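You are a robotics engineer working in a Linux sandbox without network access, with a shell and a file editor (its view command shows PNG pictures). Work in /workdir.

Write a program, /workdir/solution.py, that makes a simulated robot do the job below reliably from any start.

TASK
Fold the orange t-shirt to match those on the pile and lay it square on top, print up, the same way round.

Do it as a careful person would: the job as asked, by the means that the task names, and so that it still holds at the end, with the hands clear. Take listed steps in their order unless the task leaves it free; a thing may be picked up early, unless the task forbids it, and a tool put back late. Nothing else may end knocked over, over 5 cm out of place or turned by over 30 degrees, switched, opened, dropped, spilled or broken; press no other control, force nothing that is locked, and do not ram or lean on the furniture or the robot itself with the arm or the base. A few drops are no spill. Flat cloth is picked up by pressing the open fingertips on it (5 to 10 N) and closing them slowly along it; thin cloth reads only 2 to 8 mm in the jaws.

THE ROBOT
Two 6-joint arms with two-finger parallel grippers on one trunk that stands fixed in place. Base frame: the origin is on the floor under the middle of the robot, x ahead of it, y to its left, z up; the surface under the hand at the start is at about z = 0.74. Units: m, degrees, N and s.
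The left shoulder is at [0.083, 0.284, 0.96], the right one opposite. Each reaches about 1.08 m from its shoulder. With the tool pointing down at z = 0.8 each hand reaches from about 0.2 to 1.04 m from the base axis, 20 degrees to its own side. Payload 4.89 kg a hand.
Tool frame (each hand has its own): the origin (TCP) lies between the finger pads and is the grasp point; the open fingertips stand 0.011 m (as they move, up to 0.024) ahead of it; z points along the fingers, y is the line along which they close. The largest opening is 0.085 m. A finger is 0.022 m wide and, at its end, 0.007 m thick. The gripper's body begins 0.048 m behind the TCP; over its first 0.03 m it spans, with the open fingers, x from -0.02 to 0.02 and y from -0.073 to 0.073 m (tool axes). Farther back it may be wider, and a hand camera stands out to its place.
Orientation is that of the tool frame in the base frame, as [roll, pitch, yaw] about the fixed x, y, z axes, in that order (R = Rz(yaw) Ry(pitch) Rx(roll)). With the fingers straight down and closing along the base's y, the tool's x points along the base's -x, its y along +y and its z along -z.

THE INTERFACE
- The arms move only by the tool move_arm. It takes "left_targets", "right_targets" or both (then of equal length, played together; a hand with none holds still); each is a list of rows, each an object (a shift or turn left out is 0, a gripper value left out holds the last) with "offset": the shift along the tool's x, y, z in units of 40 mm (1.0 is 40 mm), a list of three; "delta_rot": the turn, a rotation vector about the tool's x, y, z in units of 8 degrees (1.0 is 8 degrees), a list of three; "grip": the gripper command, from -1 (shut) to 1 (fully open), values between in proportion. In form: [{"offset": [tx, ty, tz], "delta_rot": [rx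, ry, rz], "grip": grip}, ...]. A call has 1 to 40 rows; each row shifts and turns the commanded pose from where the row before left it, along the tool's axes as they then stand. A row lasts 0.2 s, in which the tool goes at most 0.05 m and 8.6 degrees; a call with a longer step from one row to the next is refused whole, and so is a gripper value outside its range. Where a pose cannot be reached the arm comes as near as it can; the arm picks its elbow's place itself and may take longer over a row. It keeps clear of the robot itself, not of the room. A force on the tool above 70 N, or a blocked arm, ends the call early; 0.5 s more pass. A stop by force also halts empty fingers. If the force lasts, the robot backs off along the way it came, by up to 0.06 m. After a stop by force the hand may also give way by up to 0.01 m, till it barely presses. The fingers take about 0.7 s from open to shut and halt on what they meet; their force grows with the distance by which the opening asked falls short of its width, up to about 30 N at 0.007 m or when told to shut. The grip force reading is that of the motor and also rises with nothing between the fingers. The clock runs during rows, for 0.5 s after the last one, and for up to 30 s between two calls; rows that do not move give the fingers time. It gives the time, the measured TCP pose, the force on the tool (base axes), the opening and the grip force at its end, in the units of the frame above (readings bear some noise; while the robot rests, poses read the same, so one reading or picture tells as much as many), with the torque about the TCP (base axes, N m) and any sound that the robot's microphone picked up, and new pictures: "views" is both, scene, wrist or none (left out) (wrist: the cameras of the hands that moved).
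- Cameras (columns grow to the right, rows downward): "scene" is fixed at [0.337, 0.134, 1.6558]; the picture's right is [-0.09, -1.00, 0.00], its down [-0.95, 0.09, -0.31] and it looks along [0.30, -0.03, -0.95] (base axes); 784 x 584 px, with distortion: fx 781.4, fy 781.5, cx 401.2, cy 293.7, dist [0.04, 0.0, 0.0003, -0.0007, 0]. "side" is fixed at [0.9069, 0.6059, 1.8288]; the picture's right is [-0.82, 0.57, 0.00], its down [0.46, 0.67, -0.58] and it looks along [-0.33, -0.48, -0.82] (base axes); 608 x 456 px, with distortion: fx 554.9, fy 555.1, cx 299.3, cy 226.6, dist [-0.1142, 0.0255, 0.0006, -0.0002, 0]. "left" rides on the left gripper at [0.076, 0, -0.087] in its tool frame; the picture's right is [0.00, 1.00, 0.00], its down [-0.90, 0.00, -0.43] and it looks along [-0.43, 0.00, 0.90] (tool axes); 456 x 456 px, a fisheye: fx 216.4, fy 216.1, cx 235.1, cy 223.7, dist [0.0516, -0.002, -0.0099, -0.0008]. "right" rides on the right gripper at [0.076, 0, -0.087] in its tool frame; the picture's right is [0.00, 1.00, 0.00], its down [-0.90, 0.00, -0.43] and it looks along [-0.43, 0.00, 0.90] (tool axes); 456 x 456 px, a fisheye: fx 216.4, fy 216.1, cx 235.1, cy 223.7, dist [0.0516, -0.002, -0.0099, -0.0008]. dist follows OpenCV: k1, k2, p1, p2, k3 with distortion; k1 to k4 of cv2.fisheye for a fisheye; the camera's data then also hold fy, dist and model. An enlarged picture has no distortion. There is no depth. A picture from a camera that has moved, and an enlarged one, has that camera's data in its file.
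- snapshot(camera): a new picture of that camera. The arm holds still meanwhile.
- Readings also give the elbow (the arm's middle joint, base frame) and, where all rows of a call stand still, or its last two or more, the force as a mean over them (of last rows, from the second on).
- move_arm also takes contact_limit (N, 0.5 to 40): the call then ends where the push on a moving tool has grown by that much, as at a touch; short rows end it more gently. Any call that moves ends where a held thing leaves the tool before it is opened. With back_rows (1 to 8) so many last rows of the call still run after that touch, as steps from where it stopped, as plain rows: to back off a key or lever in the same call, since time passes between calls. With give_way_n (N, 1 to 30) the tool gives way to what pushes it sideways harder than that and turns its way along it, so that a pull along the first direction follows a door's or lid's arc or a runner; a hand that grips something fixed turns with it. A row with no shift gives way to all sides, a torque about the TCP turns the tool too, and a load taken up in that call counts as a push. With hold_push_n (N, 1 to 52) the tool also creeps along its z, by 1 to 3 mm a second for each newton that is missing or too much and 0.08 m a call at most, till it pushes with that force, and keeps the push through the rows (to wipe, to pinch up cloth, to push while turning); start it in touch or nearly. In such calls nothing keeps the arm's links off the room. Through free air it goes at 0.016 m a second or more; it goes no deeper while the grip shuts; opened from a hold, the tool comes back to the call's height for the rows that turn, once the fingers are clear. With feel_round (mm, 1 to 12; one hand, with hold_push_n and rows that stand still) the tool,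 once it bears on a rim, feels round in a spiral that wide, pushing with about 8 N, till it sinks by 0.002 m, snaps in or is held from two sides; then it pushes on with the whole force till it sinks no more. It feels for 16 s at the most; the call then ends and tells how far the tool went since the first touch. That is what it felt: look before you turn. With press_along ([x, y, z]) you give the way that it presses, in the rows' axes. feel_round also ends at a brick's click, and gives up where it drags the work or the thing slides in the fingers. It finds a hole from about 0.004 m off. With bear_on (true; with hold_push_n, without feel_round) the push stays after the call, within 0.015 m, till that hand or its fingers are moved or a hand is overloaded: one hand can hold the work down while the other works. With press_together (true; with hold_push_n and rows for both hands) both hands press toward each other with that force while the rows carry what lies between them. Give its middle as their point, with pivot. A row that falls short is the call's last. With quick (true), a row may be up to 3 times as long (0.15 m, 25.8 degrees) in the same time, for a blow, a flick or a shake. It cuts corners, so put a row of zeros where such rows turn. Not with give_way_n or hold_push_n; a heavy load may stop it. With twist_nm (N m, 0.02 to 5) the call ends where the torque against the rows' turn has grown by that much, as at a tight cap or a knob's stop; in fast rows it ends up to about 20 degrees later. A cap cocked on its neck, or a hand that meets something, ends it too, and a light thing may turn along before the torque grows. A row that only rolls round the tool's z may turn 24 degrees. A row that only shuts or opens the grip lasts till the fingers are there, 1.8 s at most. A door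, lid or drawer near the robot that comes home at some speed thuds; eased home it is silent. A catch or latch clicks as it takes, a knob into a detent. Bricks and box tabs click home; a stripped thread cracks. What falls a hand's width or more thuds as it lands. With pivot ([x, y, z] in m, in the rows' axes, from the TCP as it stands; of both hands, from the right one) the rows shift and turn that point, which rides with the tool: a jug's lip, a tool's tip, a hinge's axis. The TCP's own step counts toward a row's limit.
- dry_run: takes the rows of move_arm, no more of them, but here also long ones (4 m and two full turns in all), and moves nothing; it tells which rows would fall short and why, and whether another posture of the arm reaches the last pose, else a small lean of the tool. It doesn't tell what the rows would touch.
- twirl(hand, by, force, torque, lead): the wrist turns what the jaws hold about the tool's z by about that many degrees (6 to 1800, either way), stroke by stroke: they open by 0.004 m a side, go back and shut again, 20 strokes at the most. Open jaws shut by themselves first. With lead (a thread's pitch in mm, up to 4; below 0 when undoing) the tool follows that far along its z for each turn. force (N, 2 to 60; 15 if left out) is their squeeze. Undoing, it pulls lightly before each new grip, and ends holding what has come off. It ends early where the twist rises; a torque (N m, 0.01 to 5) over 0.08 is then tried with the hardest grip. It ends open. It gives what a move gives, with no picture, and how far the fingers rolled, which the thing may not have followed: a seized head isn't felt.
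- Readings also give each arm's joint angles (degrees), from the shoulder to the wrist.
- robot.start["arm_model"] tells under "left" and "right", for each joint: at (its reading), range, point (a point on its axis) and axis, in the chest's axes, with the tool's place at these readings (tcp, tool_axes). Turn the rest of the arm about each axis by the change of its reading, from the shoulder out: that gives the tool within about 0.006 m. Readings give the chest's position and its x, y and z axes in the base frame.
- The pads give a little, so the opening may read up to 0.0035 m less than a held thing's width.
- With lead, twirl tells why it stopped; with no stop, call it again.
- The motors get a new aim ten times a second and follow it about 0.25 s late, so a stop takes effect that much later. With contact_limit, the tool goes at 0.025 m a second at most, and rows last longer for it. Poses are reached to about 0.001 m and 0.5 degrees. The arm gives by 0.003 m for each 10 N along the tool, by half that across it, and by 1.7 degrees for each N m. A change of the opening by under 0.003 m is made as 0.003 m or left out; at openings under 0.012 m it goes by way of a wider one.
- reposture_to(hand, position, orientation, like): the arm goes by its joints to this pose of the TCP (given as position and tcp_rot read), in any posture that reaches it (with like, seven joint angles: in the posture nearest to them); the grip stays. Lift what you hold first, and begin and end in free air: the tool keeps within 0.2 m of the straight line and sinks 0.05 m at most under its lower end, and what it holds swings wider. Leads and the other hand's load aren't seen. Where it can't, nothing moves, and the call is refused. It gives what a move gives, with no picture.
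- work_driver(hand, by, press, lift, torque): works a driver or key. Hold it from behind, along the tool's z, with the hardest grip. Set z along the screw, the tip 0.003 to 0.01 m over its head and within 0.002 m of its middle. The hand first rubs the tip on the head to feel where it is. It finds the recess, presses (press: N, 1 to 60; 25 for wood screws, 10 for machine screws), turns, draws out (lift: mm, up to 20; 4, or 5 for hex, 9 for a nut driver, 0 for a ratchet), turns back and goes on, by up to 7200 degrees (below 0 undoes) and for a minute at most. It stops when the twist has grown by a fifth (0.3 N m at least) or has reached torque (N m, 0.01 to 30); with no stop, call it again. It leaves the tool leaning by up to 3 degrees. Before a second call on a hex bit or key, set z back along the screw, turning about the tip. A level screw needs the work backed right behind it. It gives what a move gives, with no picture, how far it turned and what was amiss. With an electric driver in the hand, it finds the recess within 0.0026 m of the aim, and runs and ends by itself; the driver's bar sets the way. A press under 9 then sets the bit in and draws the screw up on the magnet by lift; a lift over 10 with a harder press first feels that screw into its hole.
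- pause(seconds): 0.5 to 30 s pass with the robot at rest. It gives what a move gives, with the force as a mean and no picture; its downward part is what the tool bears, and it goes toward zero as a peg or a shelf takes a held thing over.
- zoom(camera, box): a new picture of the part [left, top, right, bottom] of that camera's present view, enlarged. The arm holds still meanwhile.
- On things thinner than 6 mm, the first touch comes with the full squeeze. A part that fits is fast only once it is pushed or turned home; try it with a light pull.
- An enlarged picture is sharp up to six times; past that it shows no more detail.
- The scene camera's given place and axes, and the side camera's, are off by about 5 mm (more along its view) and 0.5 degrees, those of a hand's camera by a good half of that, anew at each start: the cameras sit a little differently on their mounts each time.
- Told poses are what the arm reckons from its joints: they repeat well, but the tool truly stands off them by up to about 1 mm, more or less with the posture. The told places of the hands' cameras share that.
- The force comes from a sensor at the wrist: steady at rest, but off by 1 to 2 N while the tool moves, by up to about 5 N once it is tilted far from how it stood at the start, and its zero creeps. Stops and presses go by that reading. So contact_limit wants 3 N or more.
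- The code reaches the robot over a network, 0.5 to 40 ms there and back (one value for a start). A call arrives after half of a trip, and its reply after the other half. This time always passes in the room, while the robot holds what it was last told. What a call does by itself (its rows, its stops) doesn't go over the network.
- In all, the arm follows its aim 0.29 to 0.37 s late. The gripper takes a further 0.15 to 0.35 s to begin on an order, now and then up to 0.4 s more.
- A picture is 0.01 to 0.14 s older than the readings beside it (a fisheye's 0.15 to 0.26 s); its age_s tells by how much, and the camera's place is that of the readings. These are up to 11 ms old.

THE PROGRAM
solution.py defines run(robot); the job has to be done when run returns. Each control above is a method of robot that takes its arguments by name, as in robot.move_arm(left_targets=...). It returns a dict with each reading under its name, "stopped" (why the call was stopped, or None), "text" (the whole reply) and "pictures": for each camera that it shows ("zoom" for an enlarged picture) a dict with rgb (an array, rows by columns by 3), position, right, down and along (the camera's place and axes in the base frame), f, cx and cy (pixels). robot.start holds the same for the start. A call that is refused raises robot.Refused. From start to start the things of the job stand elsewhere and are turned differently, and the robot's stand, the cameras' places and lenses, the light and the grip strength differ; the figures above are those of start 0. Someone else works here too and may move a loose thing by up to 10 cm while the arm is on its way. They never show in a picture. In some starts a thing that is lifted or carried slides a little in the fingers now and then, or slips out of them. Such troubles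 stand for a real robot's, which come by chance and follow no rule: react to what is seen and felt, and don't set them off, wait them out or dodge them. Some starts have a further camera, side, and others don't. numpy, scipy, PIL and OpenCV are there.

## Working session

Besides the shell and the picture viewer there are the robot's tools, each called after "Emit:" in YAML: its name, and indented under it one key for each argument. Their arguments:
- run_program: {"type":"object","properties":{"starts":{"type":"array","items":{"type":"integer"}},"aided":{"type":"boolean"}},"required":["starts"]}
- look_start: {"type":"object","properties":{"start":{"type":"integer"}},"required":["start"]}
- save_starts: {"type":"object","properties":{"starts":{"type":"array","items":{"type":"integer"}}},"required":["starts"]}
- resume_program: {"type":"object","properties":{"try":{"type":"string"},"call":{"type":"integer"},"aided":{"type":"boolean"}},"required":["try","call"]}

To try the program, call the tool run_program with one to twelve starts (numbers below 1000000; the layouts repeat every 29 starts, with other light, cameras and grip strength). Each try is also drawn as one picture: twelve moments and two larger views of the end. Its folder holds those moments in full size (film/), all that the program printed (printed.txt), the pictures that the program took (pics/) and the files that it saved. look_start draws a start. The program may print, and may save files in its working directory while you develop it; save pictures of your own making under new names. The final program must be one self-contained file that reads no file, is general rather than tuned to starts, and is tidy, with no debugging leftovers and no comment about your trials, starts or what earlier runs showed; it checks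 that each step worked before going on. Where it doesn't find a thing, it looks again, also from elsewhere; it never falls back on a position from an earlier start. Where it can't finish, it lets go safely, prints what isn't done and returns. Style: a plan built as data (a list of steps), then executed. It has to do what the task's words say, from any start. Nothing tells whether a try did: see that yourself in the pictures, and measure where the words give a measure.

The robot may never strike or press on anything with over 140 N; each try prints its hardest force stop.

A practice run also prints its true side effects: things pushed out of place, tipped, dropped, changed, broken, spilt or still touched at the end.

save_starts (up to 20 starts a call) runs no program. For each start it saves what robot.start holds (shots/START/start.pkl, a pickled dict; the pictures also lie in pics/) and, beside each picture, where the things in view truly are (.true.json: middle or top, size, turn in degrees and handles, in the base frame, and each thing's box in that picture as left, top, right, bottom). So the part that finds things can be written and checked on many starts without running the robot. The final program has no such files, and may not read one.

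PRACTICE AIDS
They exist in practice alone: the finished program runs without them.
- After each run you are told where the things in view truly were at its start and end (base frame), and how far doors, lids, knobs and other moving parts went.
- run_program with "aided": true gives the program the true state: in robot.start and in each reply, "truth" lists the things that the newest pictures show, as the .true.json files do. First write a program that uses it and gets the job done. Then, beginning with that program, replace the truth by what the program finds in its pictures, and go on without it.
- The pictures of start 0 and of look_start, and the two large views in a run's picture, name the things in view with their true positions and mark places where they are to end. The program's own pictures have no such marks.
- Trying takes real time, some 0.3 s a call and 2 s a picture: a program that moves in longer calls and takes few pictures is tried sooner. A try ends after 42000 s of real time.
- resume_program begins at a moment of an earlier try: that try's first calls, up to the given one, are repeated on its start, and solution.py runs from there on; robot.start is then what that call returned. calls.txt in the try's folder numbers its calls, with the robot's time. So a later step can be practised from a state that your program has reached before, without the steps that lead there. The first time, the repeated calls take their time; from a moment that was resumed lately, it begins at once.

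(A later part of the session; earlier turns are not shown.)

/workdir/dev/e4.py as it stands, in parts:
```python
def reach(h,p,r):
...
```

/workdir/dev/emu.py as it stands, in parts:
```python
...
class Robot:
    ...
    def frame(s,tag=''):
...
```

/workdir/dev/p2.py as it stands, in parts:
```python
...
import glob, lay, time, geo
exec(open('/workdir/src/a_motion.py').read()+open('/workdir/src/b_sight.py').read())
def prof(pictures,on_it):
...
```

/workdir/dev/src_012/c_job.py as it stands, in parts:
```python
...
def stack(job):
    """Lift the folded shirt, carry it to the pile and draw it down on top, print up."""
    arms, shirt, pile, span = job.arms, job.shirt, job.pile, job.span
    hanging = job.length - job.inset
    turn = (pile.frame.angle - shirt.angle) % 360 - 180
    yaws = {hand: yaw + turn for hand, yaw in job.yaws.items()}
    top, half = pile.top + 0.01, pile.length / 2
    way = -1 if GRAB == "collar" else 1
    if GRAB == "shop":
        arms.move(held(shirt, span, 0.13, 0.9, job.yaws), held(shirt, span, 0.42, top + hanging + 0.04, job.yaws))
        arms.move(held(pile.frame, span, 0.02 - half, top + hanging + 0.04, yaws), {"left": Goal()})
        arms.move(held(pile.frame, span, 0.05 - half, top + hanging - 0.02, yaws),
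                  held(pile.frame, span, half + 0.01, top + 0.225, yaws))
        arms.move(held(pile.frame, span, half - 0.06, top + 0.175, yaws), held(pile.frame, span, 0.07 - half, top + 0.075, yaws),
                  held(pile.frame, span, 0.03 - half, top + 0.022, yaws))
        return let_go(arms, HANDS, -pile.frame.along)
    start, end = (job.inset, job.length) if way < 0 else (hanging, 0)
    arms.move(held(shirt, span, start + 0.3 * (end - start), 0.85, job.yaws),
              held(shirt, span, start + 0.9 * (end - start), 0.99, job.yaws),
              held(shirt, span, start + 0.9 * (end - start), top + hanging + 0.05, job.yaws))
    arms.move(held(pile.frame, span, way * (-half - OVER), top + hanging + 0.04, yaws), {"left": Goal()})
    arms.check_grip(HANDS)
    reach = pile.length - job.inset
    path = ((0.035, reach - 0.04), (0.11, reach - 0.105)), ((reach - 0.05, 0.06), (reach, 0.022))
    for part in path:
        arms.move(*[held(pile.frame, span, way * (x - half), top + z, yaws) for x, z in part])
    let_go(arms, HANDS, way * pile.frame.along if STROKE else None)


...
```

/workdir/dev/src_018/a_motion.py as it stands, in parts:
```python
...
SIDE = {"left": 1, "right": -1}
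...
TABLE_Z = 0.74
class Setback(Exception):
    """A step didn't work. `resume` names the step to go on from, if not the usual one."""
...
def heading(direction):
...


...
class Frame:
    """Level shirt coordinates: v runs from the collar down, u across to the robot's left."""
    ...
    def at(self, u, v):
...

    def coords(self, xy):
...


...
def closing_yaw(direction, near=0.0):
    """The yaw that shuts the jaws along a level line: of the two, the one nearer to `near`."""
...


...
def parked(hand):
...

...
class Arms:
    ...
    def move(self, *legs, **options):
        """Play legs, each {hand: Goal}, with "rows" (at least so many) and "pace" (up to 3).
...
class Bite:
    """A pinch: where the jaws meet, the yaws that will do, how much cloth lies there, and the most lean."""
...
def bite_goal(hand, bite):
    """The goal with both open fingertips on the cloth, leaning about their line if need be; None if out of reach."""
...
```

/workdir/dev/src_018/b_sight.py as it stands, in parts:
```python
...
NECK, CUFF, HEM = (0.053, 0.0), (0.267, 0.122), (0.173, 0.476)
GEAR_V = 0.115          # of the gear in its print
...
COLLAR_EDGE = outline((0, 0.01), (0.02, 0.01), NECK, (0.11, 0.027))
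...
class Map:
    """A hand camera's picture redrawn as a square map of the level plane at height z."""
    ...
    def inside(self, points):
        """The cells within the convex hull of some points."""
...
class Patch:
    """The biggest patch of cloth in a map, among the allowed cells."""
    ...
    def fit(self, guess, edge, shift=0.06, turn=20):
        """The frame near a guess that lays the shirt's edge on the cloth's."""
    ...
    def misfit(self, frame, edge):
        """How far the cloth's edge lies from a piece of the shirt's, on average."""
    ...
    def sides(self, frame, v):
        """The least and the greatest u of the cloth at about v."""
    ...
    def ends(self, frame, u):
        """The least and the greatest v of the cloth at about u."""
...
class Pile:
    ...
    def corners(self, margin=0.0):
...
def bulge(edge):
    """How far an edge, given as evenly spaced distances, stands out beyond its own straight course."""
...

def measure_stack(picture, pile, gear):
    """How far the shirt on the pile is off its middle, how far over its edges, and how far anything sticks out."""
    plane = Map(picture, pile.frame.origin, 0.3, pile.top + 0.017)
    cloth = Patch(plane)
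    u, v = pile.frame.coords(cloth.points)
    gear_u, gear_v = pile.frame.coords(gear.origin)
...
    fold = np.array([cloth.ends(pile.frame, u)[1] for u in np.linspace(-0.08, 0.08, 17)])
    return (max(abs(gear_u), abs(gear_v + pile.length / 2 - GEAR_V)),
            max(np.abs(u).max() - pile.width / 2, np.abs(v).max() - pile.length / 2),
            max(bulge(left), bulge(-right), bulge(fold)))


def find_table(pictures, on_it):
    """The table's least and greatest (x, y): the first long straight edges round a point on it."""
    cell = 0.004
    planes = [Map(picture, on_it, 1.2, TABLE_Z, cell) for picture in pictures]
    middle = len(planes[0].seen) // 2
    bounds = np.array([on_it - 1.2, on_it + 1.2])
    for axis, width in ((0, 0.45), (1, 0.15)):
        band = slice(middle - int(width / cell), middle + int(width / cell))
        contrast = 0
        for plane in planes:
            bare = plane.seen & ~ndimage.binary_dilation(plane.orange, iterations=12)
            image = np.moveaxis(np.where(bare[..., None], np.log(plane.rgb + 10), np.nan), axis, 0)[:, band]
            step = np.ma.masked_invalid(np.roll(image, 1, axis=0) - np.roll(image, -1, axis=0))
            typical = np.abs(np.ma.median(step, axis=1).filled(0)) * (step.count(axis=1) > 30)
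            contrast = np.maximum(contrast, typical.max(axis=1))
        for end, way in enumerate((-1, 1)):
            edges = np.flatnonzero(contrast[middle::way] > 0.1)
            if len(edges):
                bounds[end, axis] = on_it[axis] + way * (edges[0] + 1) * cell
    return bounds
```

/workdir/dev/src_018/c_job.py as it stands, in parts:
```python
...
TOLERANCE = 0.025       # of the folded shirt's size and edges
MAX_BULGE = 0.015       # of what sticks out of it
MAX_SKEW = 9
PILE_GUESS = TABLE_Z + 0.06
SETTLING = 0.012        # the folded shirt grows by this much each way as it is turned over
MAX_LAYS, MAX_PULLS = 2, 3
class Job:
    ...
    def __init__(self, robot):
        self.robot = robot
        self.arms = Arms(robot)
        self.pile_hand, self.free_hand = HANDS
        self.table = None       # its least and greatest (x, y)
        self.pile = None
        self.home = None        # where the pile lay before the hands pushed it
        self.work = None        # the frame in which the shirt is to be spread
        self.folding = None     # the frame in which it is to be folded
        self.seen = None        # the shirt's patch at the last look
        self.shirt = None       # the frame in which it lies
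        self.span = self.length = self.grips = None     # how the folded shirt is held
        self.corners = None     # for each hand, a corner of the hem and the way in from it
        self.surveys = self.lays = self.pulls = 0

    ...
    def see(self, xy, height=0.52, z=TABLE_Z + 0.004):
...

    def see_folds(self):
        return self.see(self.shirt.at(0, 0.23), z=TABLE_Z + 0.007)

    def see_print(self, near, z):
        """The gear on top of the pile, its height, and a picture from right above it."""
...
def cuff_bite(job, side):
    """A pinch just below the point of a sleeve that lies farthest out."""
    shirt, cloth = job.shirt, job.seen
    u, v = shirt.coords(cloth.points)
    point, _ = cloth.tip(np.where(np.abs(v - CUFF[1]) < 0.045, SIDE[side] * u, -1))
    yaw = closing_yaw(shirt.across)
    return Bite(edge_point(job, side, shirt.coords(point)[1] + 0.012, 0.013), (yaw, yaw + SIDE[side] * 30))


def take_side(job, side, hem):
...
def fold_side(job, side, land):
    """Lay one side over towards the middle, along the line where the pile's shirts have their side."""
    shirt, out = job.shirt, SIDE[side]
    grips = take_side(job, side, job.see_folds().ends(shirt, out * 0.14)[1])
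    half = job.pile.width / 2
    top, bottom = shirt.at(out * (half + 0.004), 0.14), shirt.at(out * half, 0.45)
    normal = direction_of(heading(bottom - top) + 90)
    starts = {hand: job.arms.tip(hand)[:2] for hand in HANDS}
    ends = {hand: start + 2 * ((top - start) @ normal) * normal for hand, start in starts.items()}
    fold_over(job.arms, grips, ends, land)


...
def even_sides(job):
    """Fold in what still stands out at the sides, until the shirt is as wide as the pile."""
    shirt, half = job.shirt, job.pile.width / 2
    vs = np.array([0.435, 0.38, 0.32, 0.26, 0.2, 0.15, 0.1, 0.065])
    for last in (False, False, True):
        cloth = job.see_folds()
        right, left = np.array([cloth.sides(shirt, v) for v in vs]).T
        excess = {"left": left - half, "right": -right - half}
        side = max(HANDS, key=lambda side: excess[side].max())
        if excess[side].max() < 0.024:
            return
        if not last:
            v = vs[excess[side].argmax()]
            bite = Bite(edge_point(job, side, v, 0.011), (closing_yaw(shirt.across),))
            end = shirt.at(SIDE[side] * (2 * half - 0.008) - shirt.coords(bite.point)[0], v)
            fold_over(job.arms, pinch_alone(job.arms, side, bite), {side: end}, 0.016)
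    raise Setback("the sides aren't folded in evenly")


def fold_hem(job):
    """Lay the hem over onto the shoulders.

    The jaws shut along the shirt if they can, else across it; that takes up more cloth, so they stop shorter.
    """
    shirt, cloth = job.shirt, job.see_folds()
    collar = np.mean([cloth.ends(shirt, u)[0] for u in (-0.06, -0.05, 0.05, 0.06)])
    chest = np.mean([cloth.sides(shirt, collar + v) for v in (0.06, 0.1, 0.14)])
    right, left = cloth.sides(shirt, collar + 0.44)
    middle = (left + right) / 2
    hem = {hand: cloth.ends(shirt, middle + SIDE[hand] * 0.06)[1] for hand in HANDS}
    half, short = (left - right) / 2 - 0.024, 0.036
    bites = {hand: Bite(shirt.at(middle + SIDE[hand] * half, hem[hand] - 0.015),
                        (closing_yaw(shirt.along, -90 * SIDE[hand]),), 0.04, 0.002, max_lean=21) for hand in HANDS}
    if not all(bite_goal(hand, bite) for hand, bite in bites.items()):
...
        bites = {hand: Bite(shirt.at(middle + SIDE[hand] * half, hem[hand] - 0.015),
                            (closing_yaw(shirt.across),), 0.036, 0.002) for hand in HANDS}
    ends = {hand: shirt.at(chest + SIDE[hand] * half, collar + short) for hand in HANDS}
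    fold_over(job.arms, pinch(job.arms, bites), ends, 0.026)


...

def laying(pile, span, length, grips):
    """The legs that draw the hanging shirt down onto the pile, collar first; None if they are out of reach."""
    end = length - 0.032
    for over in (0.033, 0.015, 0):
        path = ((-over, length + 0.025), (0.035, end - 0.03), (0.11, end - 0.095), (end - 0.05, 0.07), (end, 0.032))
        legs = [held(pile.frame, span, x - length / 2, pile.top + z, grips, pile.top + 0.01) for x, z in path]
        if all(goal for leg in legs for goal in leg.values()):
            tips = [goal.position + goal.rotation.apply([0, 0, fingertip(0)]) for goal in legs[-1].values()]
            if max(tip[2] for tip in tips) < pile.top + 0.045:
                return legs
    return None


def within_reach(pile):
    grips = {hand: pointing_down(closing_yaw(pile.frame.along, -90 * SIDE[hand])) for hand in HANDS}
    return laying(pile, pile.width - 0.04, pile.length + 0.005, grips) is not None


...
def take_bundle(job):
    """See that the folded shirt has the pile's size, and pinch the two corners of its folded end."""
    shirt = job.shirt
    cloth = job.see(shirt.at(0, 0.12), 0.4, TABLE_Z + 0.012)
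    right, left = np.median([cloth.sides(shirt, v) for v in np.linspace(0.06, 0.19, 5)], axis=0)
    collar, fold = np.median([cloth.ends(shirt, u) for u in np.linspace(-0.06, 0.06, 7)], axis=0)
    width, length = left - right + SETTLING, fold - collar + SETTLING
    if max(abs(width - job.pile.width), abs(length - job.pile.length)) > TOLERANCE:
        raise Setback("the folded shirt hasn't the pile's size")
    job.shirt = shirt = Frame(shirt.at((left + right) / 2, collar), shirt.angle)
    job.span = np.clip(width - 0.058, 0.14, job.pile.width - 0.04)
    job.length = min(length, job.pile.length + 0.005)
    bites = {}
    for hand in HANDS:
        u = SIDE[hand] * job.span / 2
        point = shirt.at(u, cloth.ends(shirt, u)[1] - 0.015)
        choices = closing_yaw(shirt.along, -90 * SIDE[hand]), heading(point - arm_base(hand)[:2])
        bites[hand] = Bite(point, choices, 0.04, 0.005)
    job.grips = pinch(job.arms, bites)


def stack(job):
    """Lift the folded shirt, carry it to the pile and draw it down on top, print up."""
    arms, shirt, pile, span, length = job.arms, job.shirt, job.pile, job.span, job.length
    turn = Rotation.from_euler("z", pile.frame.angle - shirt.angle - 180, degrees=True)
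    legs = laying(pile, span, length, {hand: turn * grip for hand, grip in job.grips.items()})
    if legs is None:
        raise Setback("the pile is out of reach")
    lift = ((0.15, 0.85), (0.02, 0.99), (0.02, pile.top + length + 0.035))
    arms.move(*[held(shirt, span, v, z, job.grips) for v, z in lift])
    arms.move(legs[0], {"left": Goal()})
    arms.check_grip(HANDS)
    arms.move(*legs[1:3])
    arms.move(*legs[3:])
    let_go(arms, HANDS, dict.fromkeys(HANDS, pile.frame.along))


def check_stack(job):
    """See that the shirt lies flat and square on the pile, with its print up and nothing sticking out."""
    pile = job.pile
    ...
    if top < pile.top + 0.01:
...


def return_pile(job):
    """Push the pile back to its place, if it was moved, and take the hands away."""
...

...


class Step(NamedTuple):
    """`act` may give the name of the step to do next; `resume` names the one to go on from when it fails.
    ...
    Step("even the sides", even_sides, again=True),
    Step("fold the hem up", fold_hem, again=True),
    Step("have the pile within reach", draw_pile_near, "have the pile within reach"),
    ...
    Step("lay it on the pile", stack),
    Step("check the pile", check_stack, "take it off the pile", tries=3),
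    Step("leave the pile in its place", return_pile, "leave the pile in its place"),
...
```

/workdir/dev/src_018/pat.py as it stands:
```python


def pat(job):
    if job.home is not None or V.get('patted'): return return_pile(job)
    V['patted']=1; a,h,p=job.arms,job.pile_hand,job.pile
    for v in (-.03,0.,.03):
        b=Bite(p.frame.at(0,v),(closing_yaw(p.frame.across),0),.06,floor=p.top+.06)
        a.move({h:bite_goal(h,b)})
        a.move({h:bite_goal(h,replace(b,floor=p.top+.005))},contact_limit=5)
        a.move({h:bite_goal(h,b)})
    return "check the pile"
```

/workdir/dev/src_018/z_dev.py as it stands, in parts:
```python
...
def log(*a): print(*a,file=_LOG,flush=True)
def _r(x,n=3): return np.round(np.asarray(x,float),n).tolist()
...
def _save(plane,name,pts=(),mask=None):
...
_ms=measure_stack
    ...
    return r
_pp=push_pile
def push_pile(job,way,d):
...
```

View /workdir/view/a.jpg

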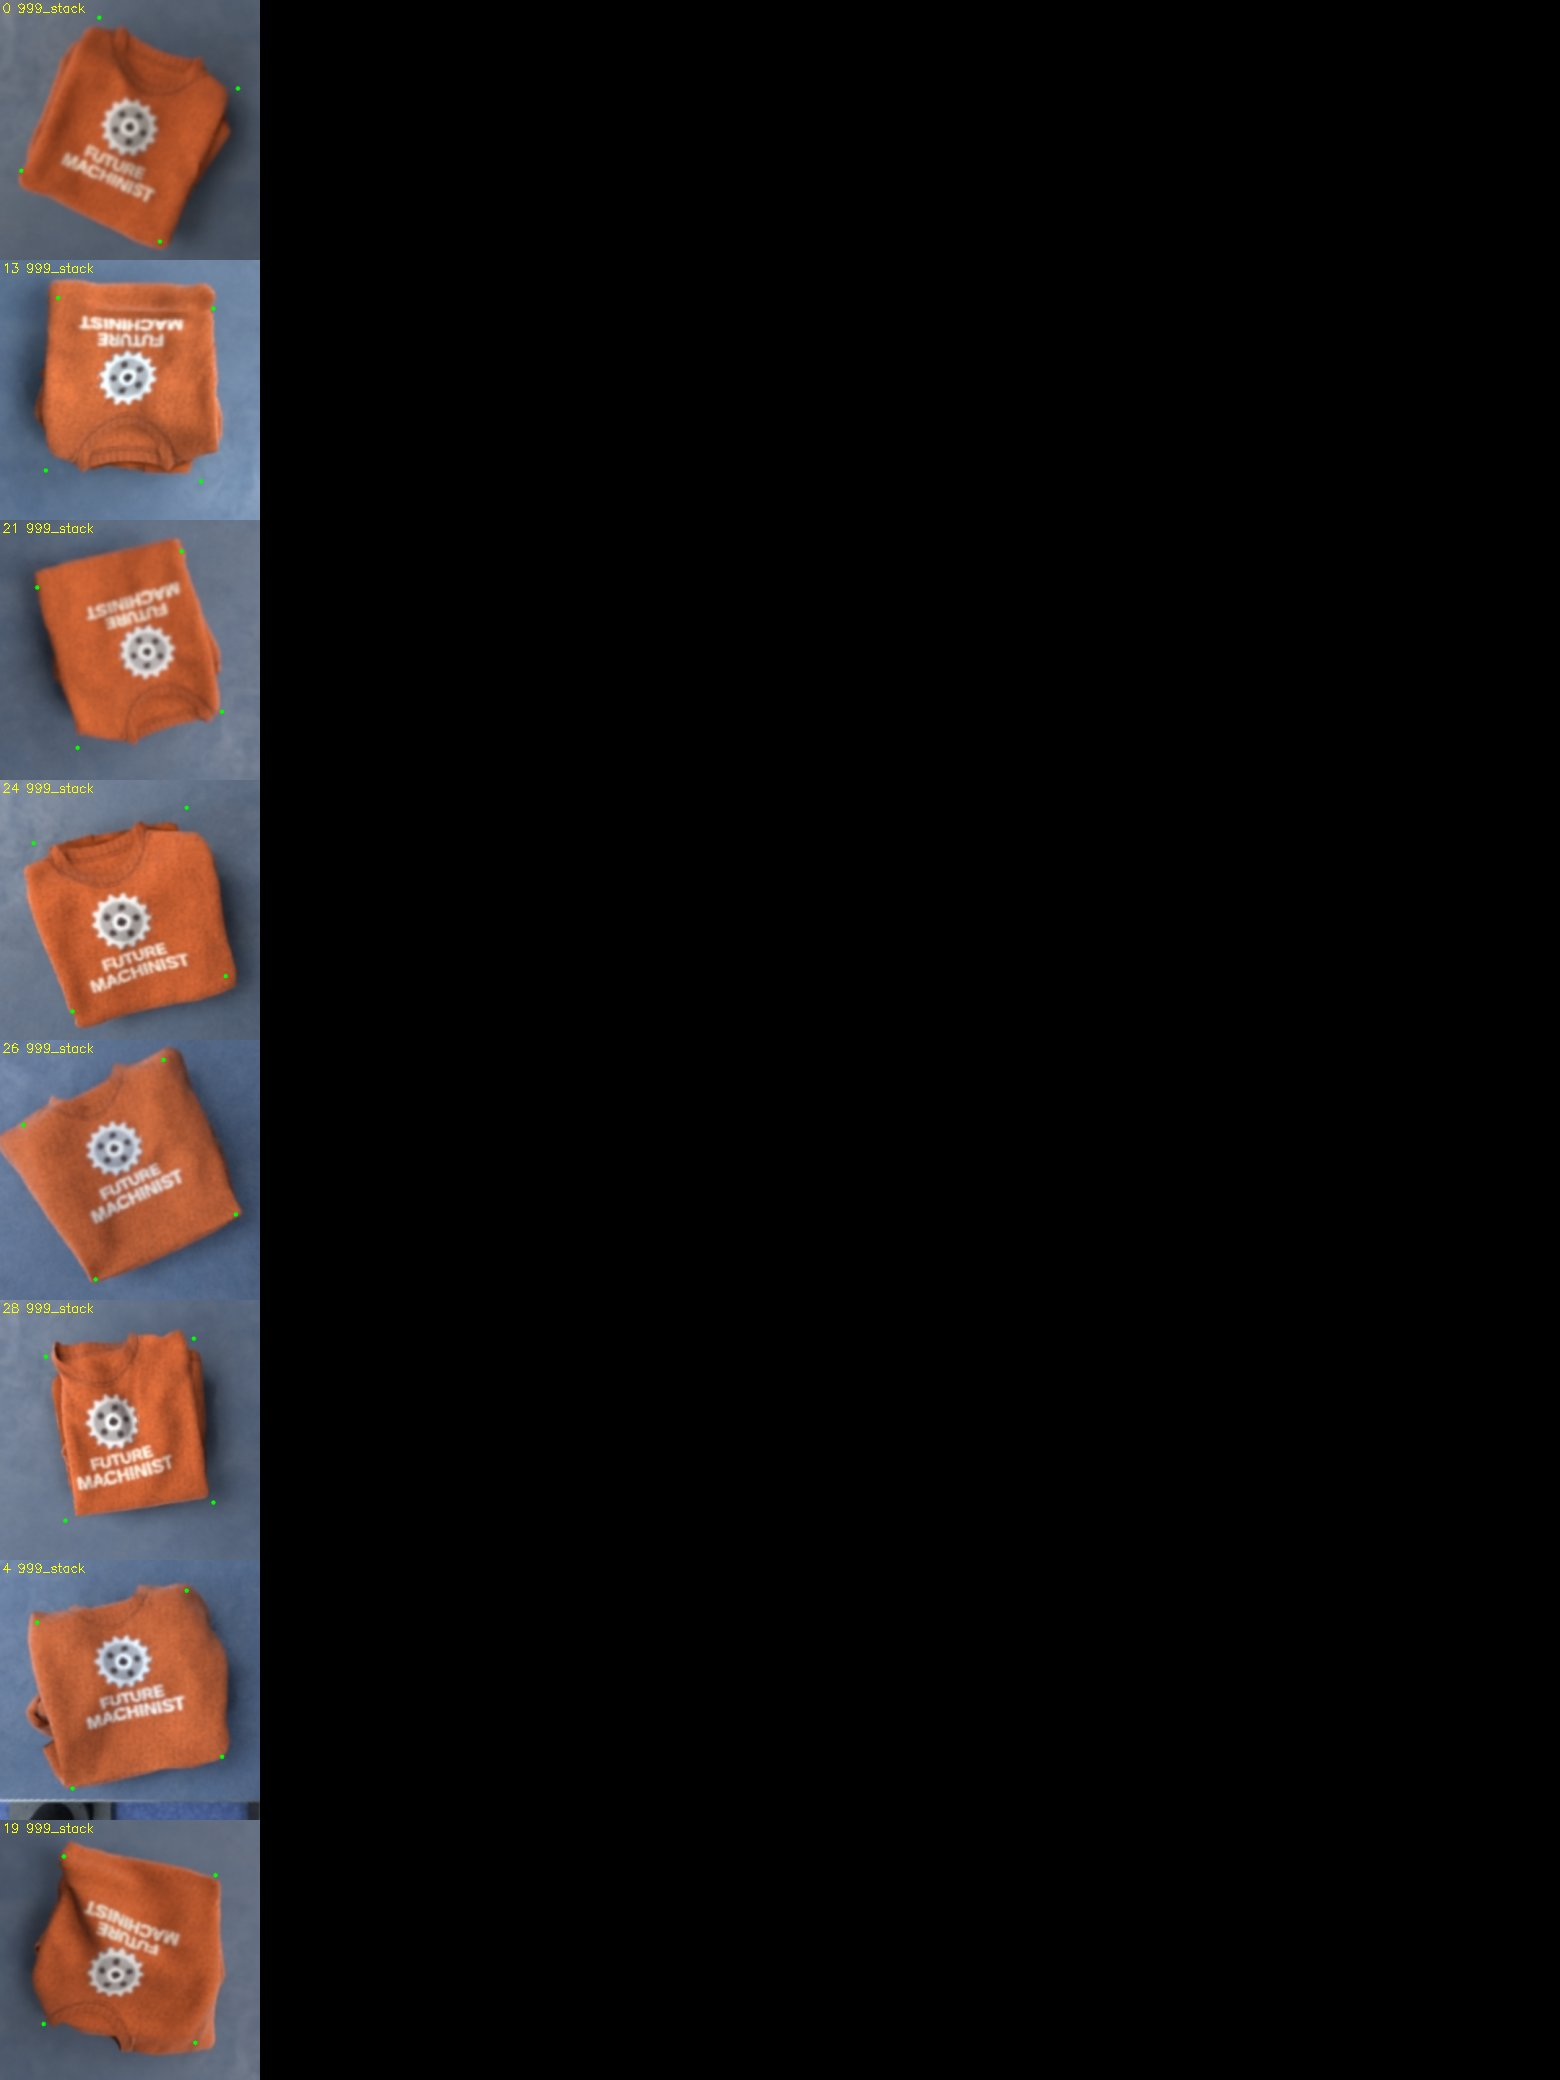

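```bash
cd /workdir; grep -A8 "== pat" runs/018_start61/log.txt | head -9 | cut -c1-150; python3 - <<'E'
def sub(s,a,b,n=1):
    assert s.count(a)==n,(a,s.count(a))
    return s.replace(a,b)
def between(s,a,b,new):
    i=s.index(a); j=s.index(b,i); return s[:i]+new+s[j:]
s=open('src/b_sight.py').read()
s=between(s,'def measure_stack','def find_table','''def measure_stack(picture, pile):
    """How far the shirt on the pile reaches over its edges, and how far anything sticks out of it."""
    cloth = Patch(Map(picture, pile.frame.origin, 0.3, pile.top + 0.017))
    right, left = np.transpose([cloth.sides(pile.frame, v) for v in np.linspace(-0.11, 0.11, 23)])
    fold = np.array([cloth.ends(pile.frame, u)[1] for u in np.linspace(-0.08, 0.08, 17)])
    farthest = np.abs(pile.frame.coords(cloth.points)).max(axis=1)
    return max(farthest - (pile.width / 2, pile.length / 2)), max(bulge(left), bulge(-right), bulge(fold))


''')
open('src/b_sight.py','w').write(s)
s=open('src/c_job.py').read()
s=sub(s,"SETTLING = 0.012 ","SETTLING = 0.005 ")
s=sub(s,"self.span = self.length = self.grips = None     #","self.span = self.grips = None   #")
s=sub(s,'''        return self.see(self.shirt.at(0, 0.23), z=TABLE_Z + 0.007)
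''','''        """The part-folded shirt. If its neck has been drawn aside, its frame turns to follow."""
        cloth = self.see(self.shirt.at(0, 0.23), z=TABLE_Z + 0.007)
        neck = cloth.fit(self.shirt, COLLAR_EDGE)
        if cloth.misfit(neck, COLLAR_EDGE) > 0.012:
            raise Setback("the collar isn't where it was")
        if np.linalg.norm(neck.origin - self.shirt.origin) > 0.02:
            self.shirt = Frame(neck.origin, heading(self.shirt.at(0, HEM[1]) - neck.origin))
        return cloth
''')
s=sub(s,'''    shirt, out = job.shirt, SIDE[side]
    grips = take_side(job, side, job.see_folds().ends(shirt, out * 0.14)[1])
    half = job.pile.width / 2
    top, bottom = shirt.at(out * (half + 0.004), 0.14)''','''    cloth = job.see_folds()
    shirt, out, half = job.shirt, SIDE[side], job.pile.width / 2
    grips = take_side(job, side, cloth.ends(shirt, out * 0.14)[1])
    top, bottom = shirt.at(out * (half + 0.01), 0.14)''')
s=sub(s,'''    shirt, half = job.shirt, job.pile.width / 2
    vs =''','''    half = job.pile.width / 2
    vs =''')
s=sub(s,'''        cloth = job.see_folds()
        right, left = np.array(''','''        cloth = job.see_folds()
        shirt = job.shirt
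        right, left = np.array(''')
s=sub(s,"if excess[side].max() < 0.024:","if excess[side].max() < TOLERANCE:")
s=sub(s,"    shirt, cloth = job.shirt, job.see_folds()\n","    shirt, cloth = job.shirt, job.seen\n")
s=sub(s,'Step("fold the hem up", fold_hem, again=True),','Step("fold the hem up", fold_hem, again=True),')
s=sub(s,"    shirt, cloth = job.shirt, job.seen\n    collar = np.mean","    cloth = job.see_folds()\n    shirt = job.shirt\n    collar = np.mean")
s=sub(s,"0.024, 0.036\n","0.024, 0.04\n")
s=between(s,'def laying','    for over in','''def laying(pile, span, grips):
    """The legs that draw the hanging shirt down onto the pile, collar first; None if they are out of reach."""
    length = pile.length + SETTLING
    end = length - 0.035
''')
s=sub(s,"laying(pile, pile.width - 0.04, pile.length + 0.005, grips)","laying(pile, pile.width - 0.04, grips)")
s=sub(s,"np.clip(width - 0.058, 0.14, job.pile.width - 0.04)\n    job.length = min(length, job.pile.length + 0.005)\n","np.clip(width - 0.053, 0.14, job.pile.width - 0.04)\n")
s=sub(s,"arms, shirt, pile, span, length = job.arms, job.shirt, job.pile, job.span, job.length","arms, shirt, pile, span = job.arms, job.shirt, job.pile, job.span")
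s=sub(s,"laying(pile, span, length, {hand","laying(pile, span, {hand")
s=sub(s,"pile.top + length + 0.035))","pile.top + pile.length + 0.04))")
s=between(s,'def check_stack','def return_pile','''def pat_down(job):
    """Press the shirt down lightly where its sleeves lie inside."""
    hand, pile = job.pile_hand, job.pile
    aside = {job.free_hand: parked(job.free_hand)}
    for v in (-0.04, -0.013, 0.013, 0.04):
        spot = Bite(pile.frame.at(0, v), (closing_yaw(pile.frame.across), 0), 0.06, floor=pile.top)
        above = {hand: bite_goal(hand, replace(spot, thickness=0.06))}
        job.arms.move({**above, **aside})
        job.arms.move({hand: bite_goal(hand, replace(spot, thickness=0.008))}, contact_limit=5)
        job.arms.move(above)
        aside = {}


def check_stack(job):
    """See that the shirt lies flat and square on the pile, with its print up and nothing sticking out."""
    pile = job.pile
    gear, top, picture = job.see_print(pile.frame, pile.top + 0.02)
    if top < pile.top + 0.01:
        raise Setback("the shirt doesn't lie on the pile", "find the shirt")
    over_edge, sticking_out = measure_stack(picture, pile)
    if top > pile.top + 0.055 or sticking_out > MAX_BULGE:
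        raise Setback("the shirt isn't folded neatly")
    u, v = pile.frame.coords(gear.origin)
    if (max(over_edge, abs(u)) > TOLERANCE - 0.002 or abs(v + pile.length / 2 - GEAR_V) > 0.03
            or abs(gear.angle - pile.frame.angle) > MAX_SKEW):
        raise Setback("the shirt doesn't lie square on the pile")
    print(f"The shirt reaches at most {100 * max(over_edge, 0):.1f} cm over the pile's edges, its print lies "
          f"{100 * abs(u):.1f} cm off the middle, and nothing sticks out by more than {100 * sticking_out:.1f} cm.")


''')
s=sub(s,'''    Step("check the pile"''','''    Step("pat it down", pat_down, "check the pile"),
    Step("check the pile"''')
open('src/c_job.py','w').write(s)
s=open('src/z_dev.py').read()
s=between(s,'def measure_stack','_pp=push_pile','''def measure_stack(picture,pile):
    r=_ms(picture,pile); u,v=pile.frame.coords(Patch(Map(picture,pile.frame.origin,.3,pile.top+.017)).points)
    log('     stack',_r(r),'out',_r([u.max()-pile.width/2,-u.min()-pile.width/2,-v.min()-pile.length/2,v.max()-pile.length/2]))
    _save(Map(picture,pile.frame.origin,.225,pile.top+.017,.001),f'm{_N[0]:03d}_stack.png',[(pile.corners(),(0,255,0))])
    if V.get('reject'): V['reject']-=1; return 1,1
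    return r
''')
open('src/z_dev.py','w').write(s)
d=open('dev/dry.py').read(); print('see_folds' in d)
E
rm src/pat.py src/v1.py; sed -n '/^def take_side/,/^# ---- laying/p' src/c_job.py; cat dev/strip.py | grep -c fit
```

```text
== pat
#100 [6126] t=178.9 n=5 R [0.681, -0.329, 0.874] F[0.0, 0.0, 0.0] w60.5/0 
#101 [6247] t=181.6 n=2 R [0.681, -0.329, 0.834] F[-0.0, 0.0, 2.0] w60.5/1 stopped in row 2 (right hand): the force on the tool changed by as muc
#102 [6290] t=182.5 n=1 R [0.681, -0.329, 0.873] F[-0.0, 0.0, -0.0] w60.5/0 
#103 [6309] t=184.3 n=1 R [0.652, -0.324, 0.875] F[-0.0, 0.0, 0.0] w60.5/0 
#104 [6386] t=187.0 n=2 R [0.652, -0.325, 0.832] F[-0.0, 0.0, 2.0] w60.9/1 stopped in row 2 (right hand): the force on the tool changed by as muc
#105 [6428] t=187.9 n=1 R [0.651, -0.323, 0.873] F[-0.0, 0.0, -0.0] w60.5/0 
#106 [6444] t=188.8 n=1 R [0.622, -0.317, 0.874] F[0.0, 0.0, -0.0] w60.5/0 
#107 [6528] t=191.6 n=2 R [0.623, -0.318, 0.831] F[-1.0, 0.0, 2.0] w60.5/1 stopped in row 2 (right hand): the force on the tool changed by as muc
True
def take_side(job, side, hem):
    """Pinch one side by its cuff and by its hem's corner. Gives the grips.

    The hand from the other side takes whichever is nearer. If that is the cuff, it goes first
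    and then leans away, to let the other arm pass.
    """
    arms, shirt, other = job.arms, job.shirt, OTHER[side]
    corner = Bite(edge_point(job, side, hem - 0.025, 0.013), (closing_yaw(shirt.across),))
    if shirt.along[0] < 0:
        return pinch(arms, {side: cuff_bite(job, side), other: corner})
    waiting = holding(side, shirt.at(SIDE[side] * 0.2, 0.4), TABLE_Z + 0.42, pointing_down(corner.yaws[0]))
    arms.move({side: waiting, other: parked(other), "pace": 2})
    away = unit(SIDE[side] * shirt.across + 0.25 * shirt.along)
    grip = leaned(pinch(arms, {other: cuff_bite(job, side)})[other], 33, away)
    arms.move({other: holding(other, arms.tip(other)[:2], TABLE_Z + 0.012, grip)})
    return {other: grip, **pinch(arms, {side: corner})}


def fold_side(job, side, land):
    """Lay one side over towards the middle, along the line where the pile's shirts have their side."""
    cloth = job.see_folds()
    shirt, out, half = job.shirt, SIDE[side], job.pile.width / 2
    grips = take_side(job, side, cloth.ends(shirt, out * 0.14)[1])
    top, bottom = shirt.at(out * (half + 0.01), 0.14), shirt.at(out * half, 0.45)
    normal = direction_of(heading(bottom - top) + 90)
    starts = {hand: job.arms.tip(hand)[:2] for hand in HANDS}
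    ends = {hand: start + 2 * ((top - start) @ normal) * normal for hand, start in starts.items()}
    fold_over(job.arms, grips, ends, land)


def fold_first_side(job):
    fold_side(job, job.pile_hand, 0.015)


def fold_second_side(job):
    fold_side(job, job.free_hand, 0.02)


def even_sides(job):
    """Fold in what still stands out at the sides, until the shirt is as wide as the pile."""
    half = job.pile.width / 2
    vs = np.array([0.435, 0.38, 0.32, 0.26, 0.2, 0.15, 0.1, 0.065])
    for last in (False, False, True):
        cloth = job.see_folds()
        shirt = job.shirt
        right, left = np.array([cloth.sides(shirt, v) for v in vs]).T
        excess = {"left": left - half, "right": -right - half}
        side = max(HANDS, key=lambda side: excess[side].max())
        if excess[side].max() < TOLERANCE:
            return
        if not last:
            v = vs[excess[side].argmax()]
            bite = Bite(edge_point(job, side, v, 0.011), (closing_yaw(shirt.across),))
            end = shirt.at(SIDE[side] * (2 * half - 0.008) - shirt.coords(bite.point)[0], v)
            fold_over(job.arms, pinch_alone(job.arms, side, bite), {side: end}, 0.016)
    raise Setback("the sides aren't folded in evenly")


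def fold_hem(job):
    """Lay the hem over onto the shoulders.

    The jaws shut along the shirt if they can, else across it; that takes up more cloth, so they stop shorter.
    """
    cloth = job.see_folds()
    shirt = job.shirt
    collar = np.mean([cloth.ends(shirt, u)[0] for u in (-0.06, -0.05, 0.05, 0.06)])
    chest = np.mean([cloth.sides(shirt, collar + v) for v in (0.06, 0.1, 0.14)])
    right, left = cloth.sides(shirt, collar + 0.44)
    middle = (left + right) / 2
    hem = {hand: cloth.ends(shirt, middle + SIDE[hand] * 0.06)[1] for hand in HANDS}
    half, short = (left - right) / 2 - 0.024, 0.04
    bites = {hand: Bite(shirt.at(middle + SIDE[hand] * half, hem[hand] - 0.015),
                        (closing_yaw(shirt.along, -90 * SIDE[hand]),), 0.04, 0.002, max_lean=21) for hand in HANDS}
    if not all(bite_goal(hand, bite) for hand, bite in bites.items()):
        half, short = max(half, 0.077), 0.076
        bites = {hand: Bite(shirt.at(middle + SIDE[hand] * half, hem[hand] - 0.015),
                            (closing_yaw(shirt.across),), 0.036, 0.002) for hand in HANDS}
    ends = {hand: shirt.at(chest + SIDE[hand] * half, collar + short) for hand in HANDS}
    fold_over(job.arms, pinch(job.arms, bites), ends, 0.026)


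# ---- laying it on the pile
2
```

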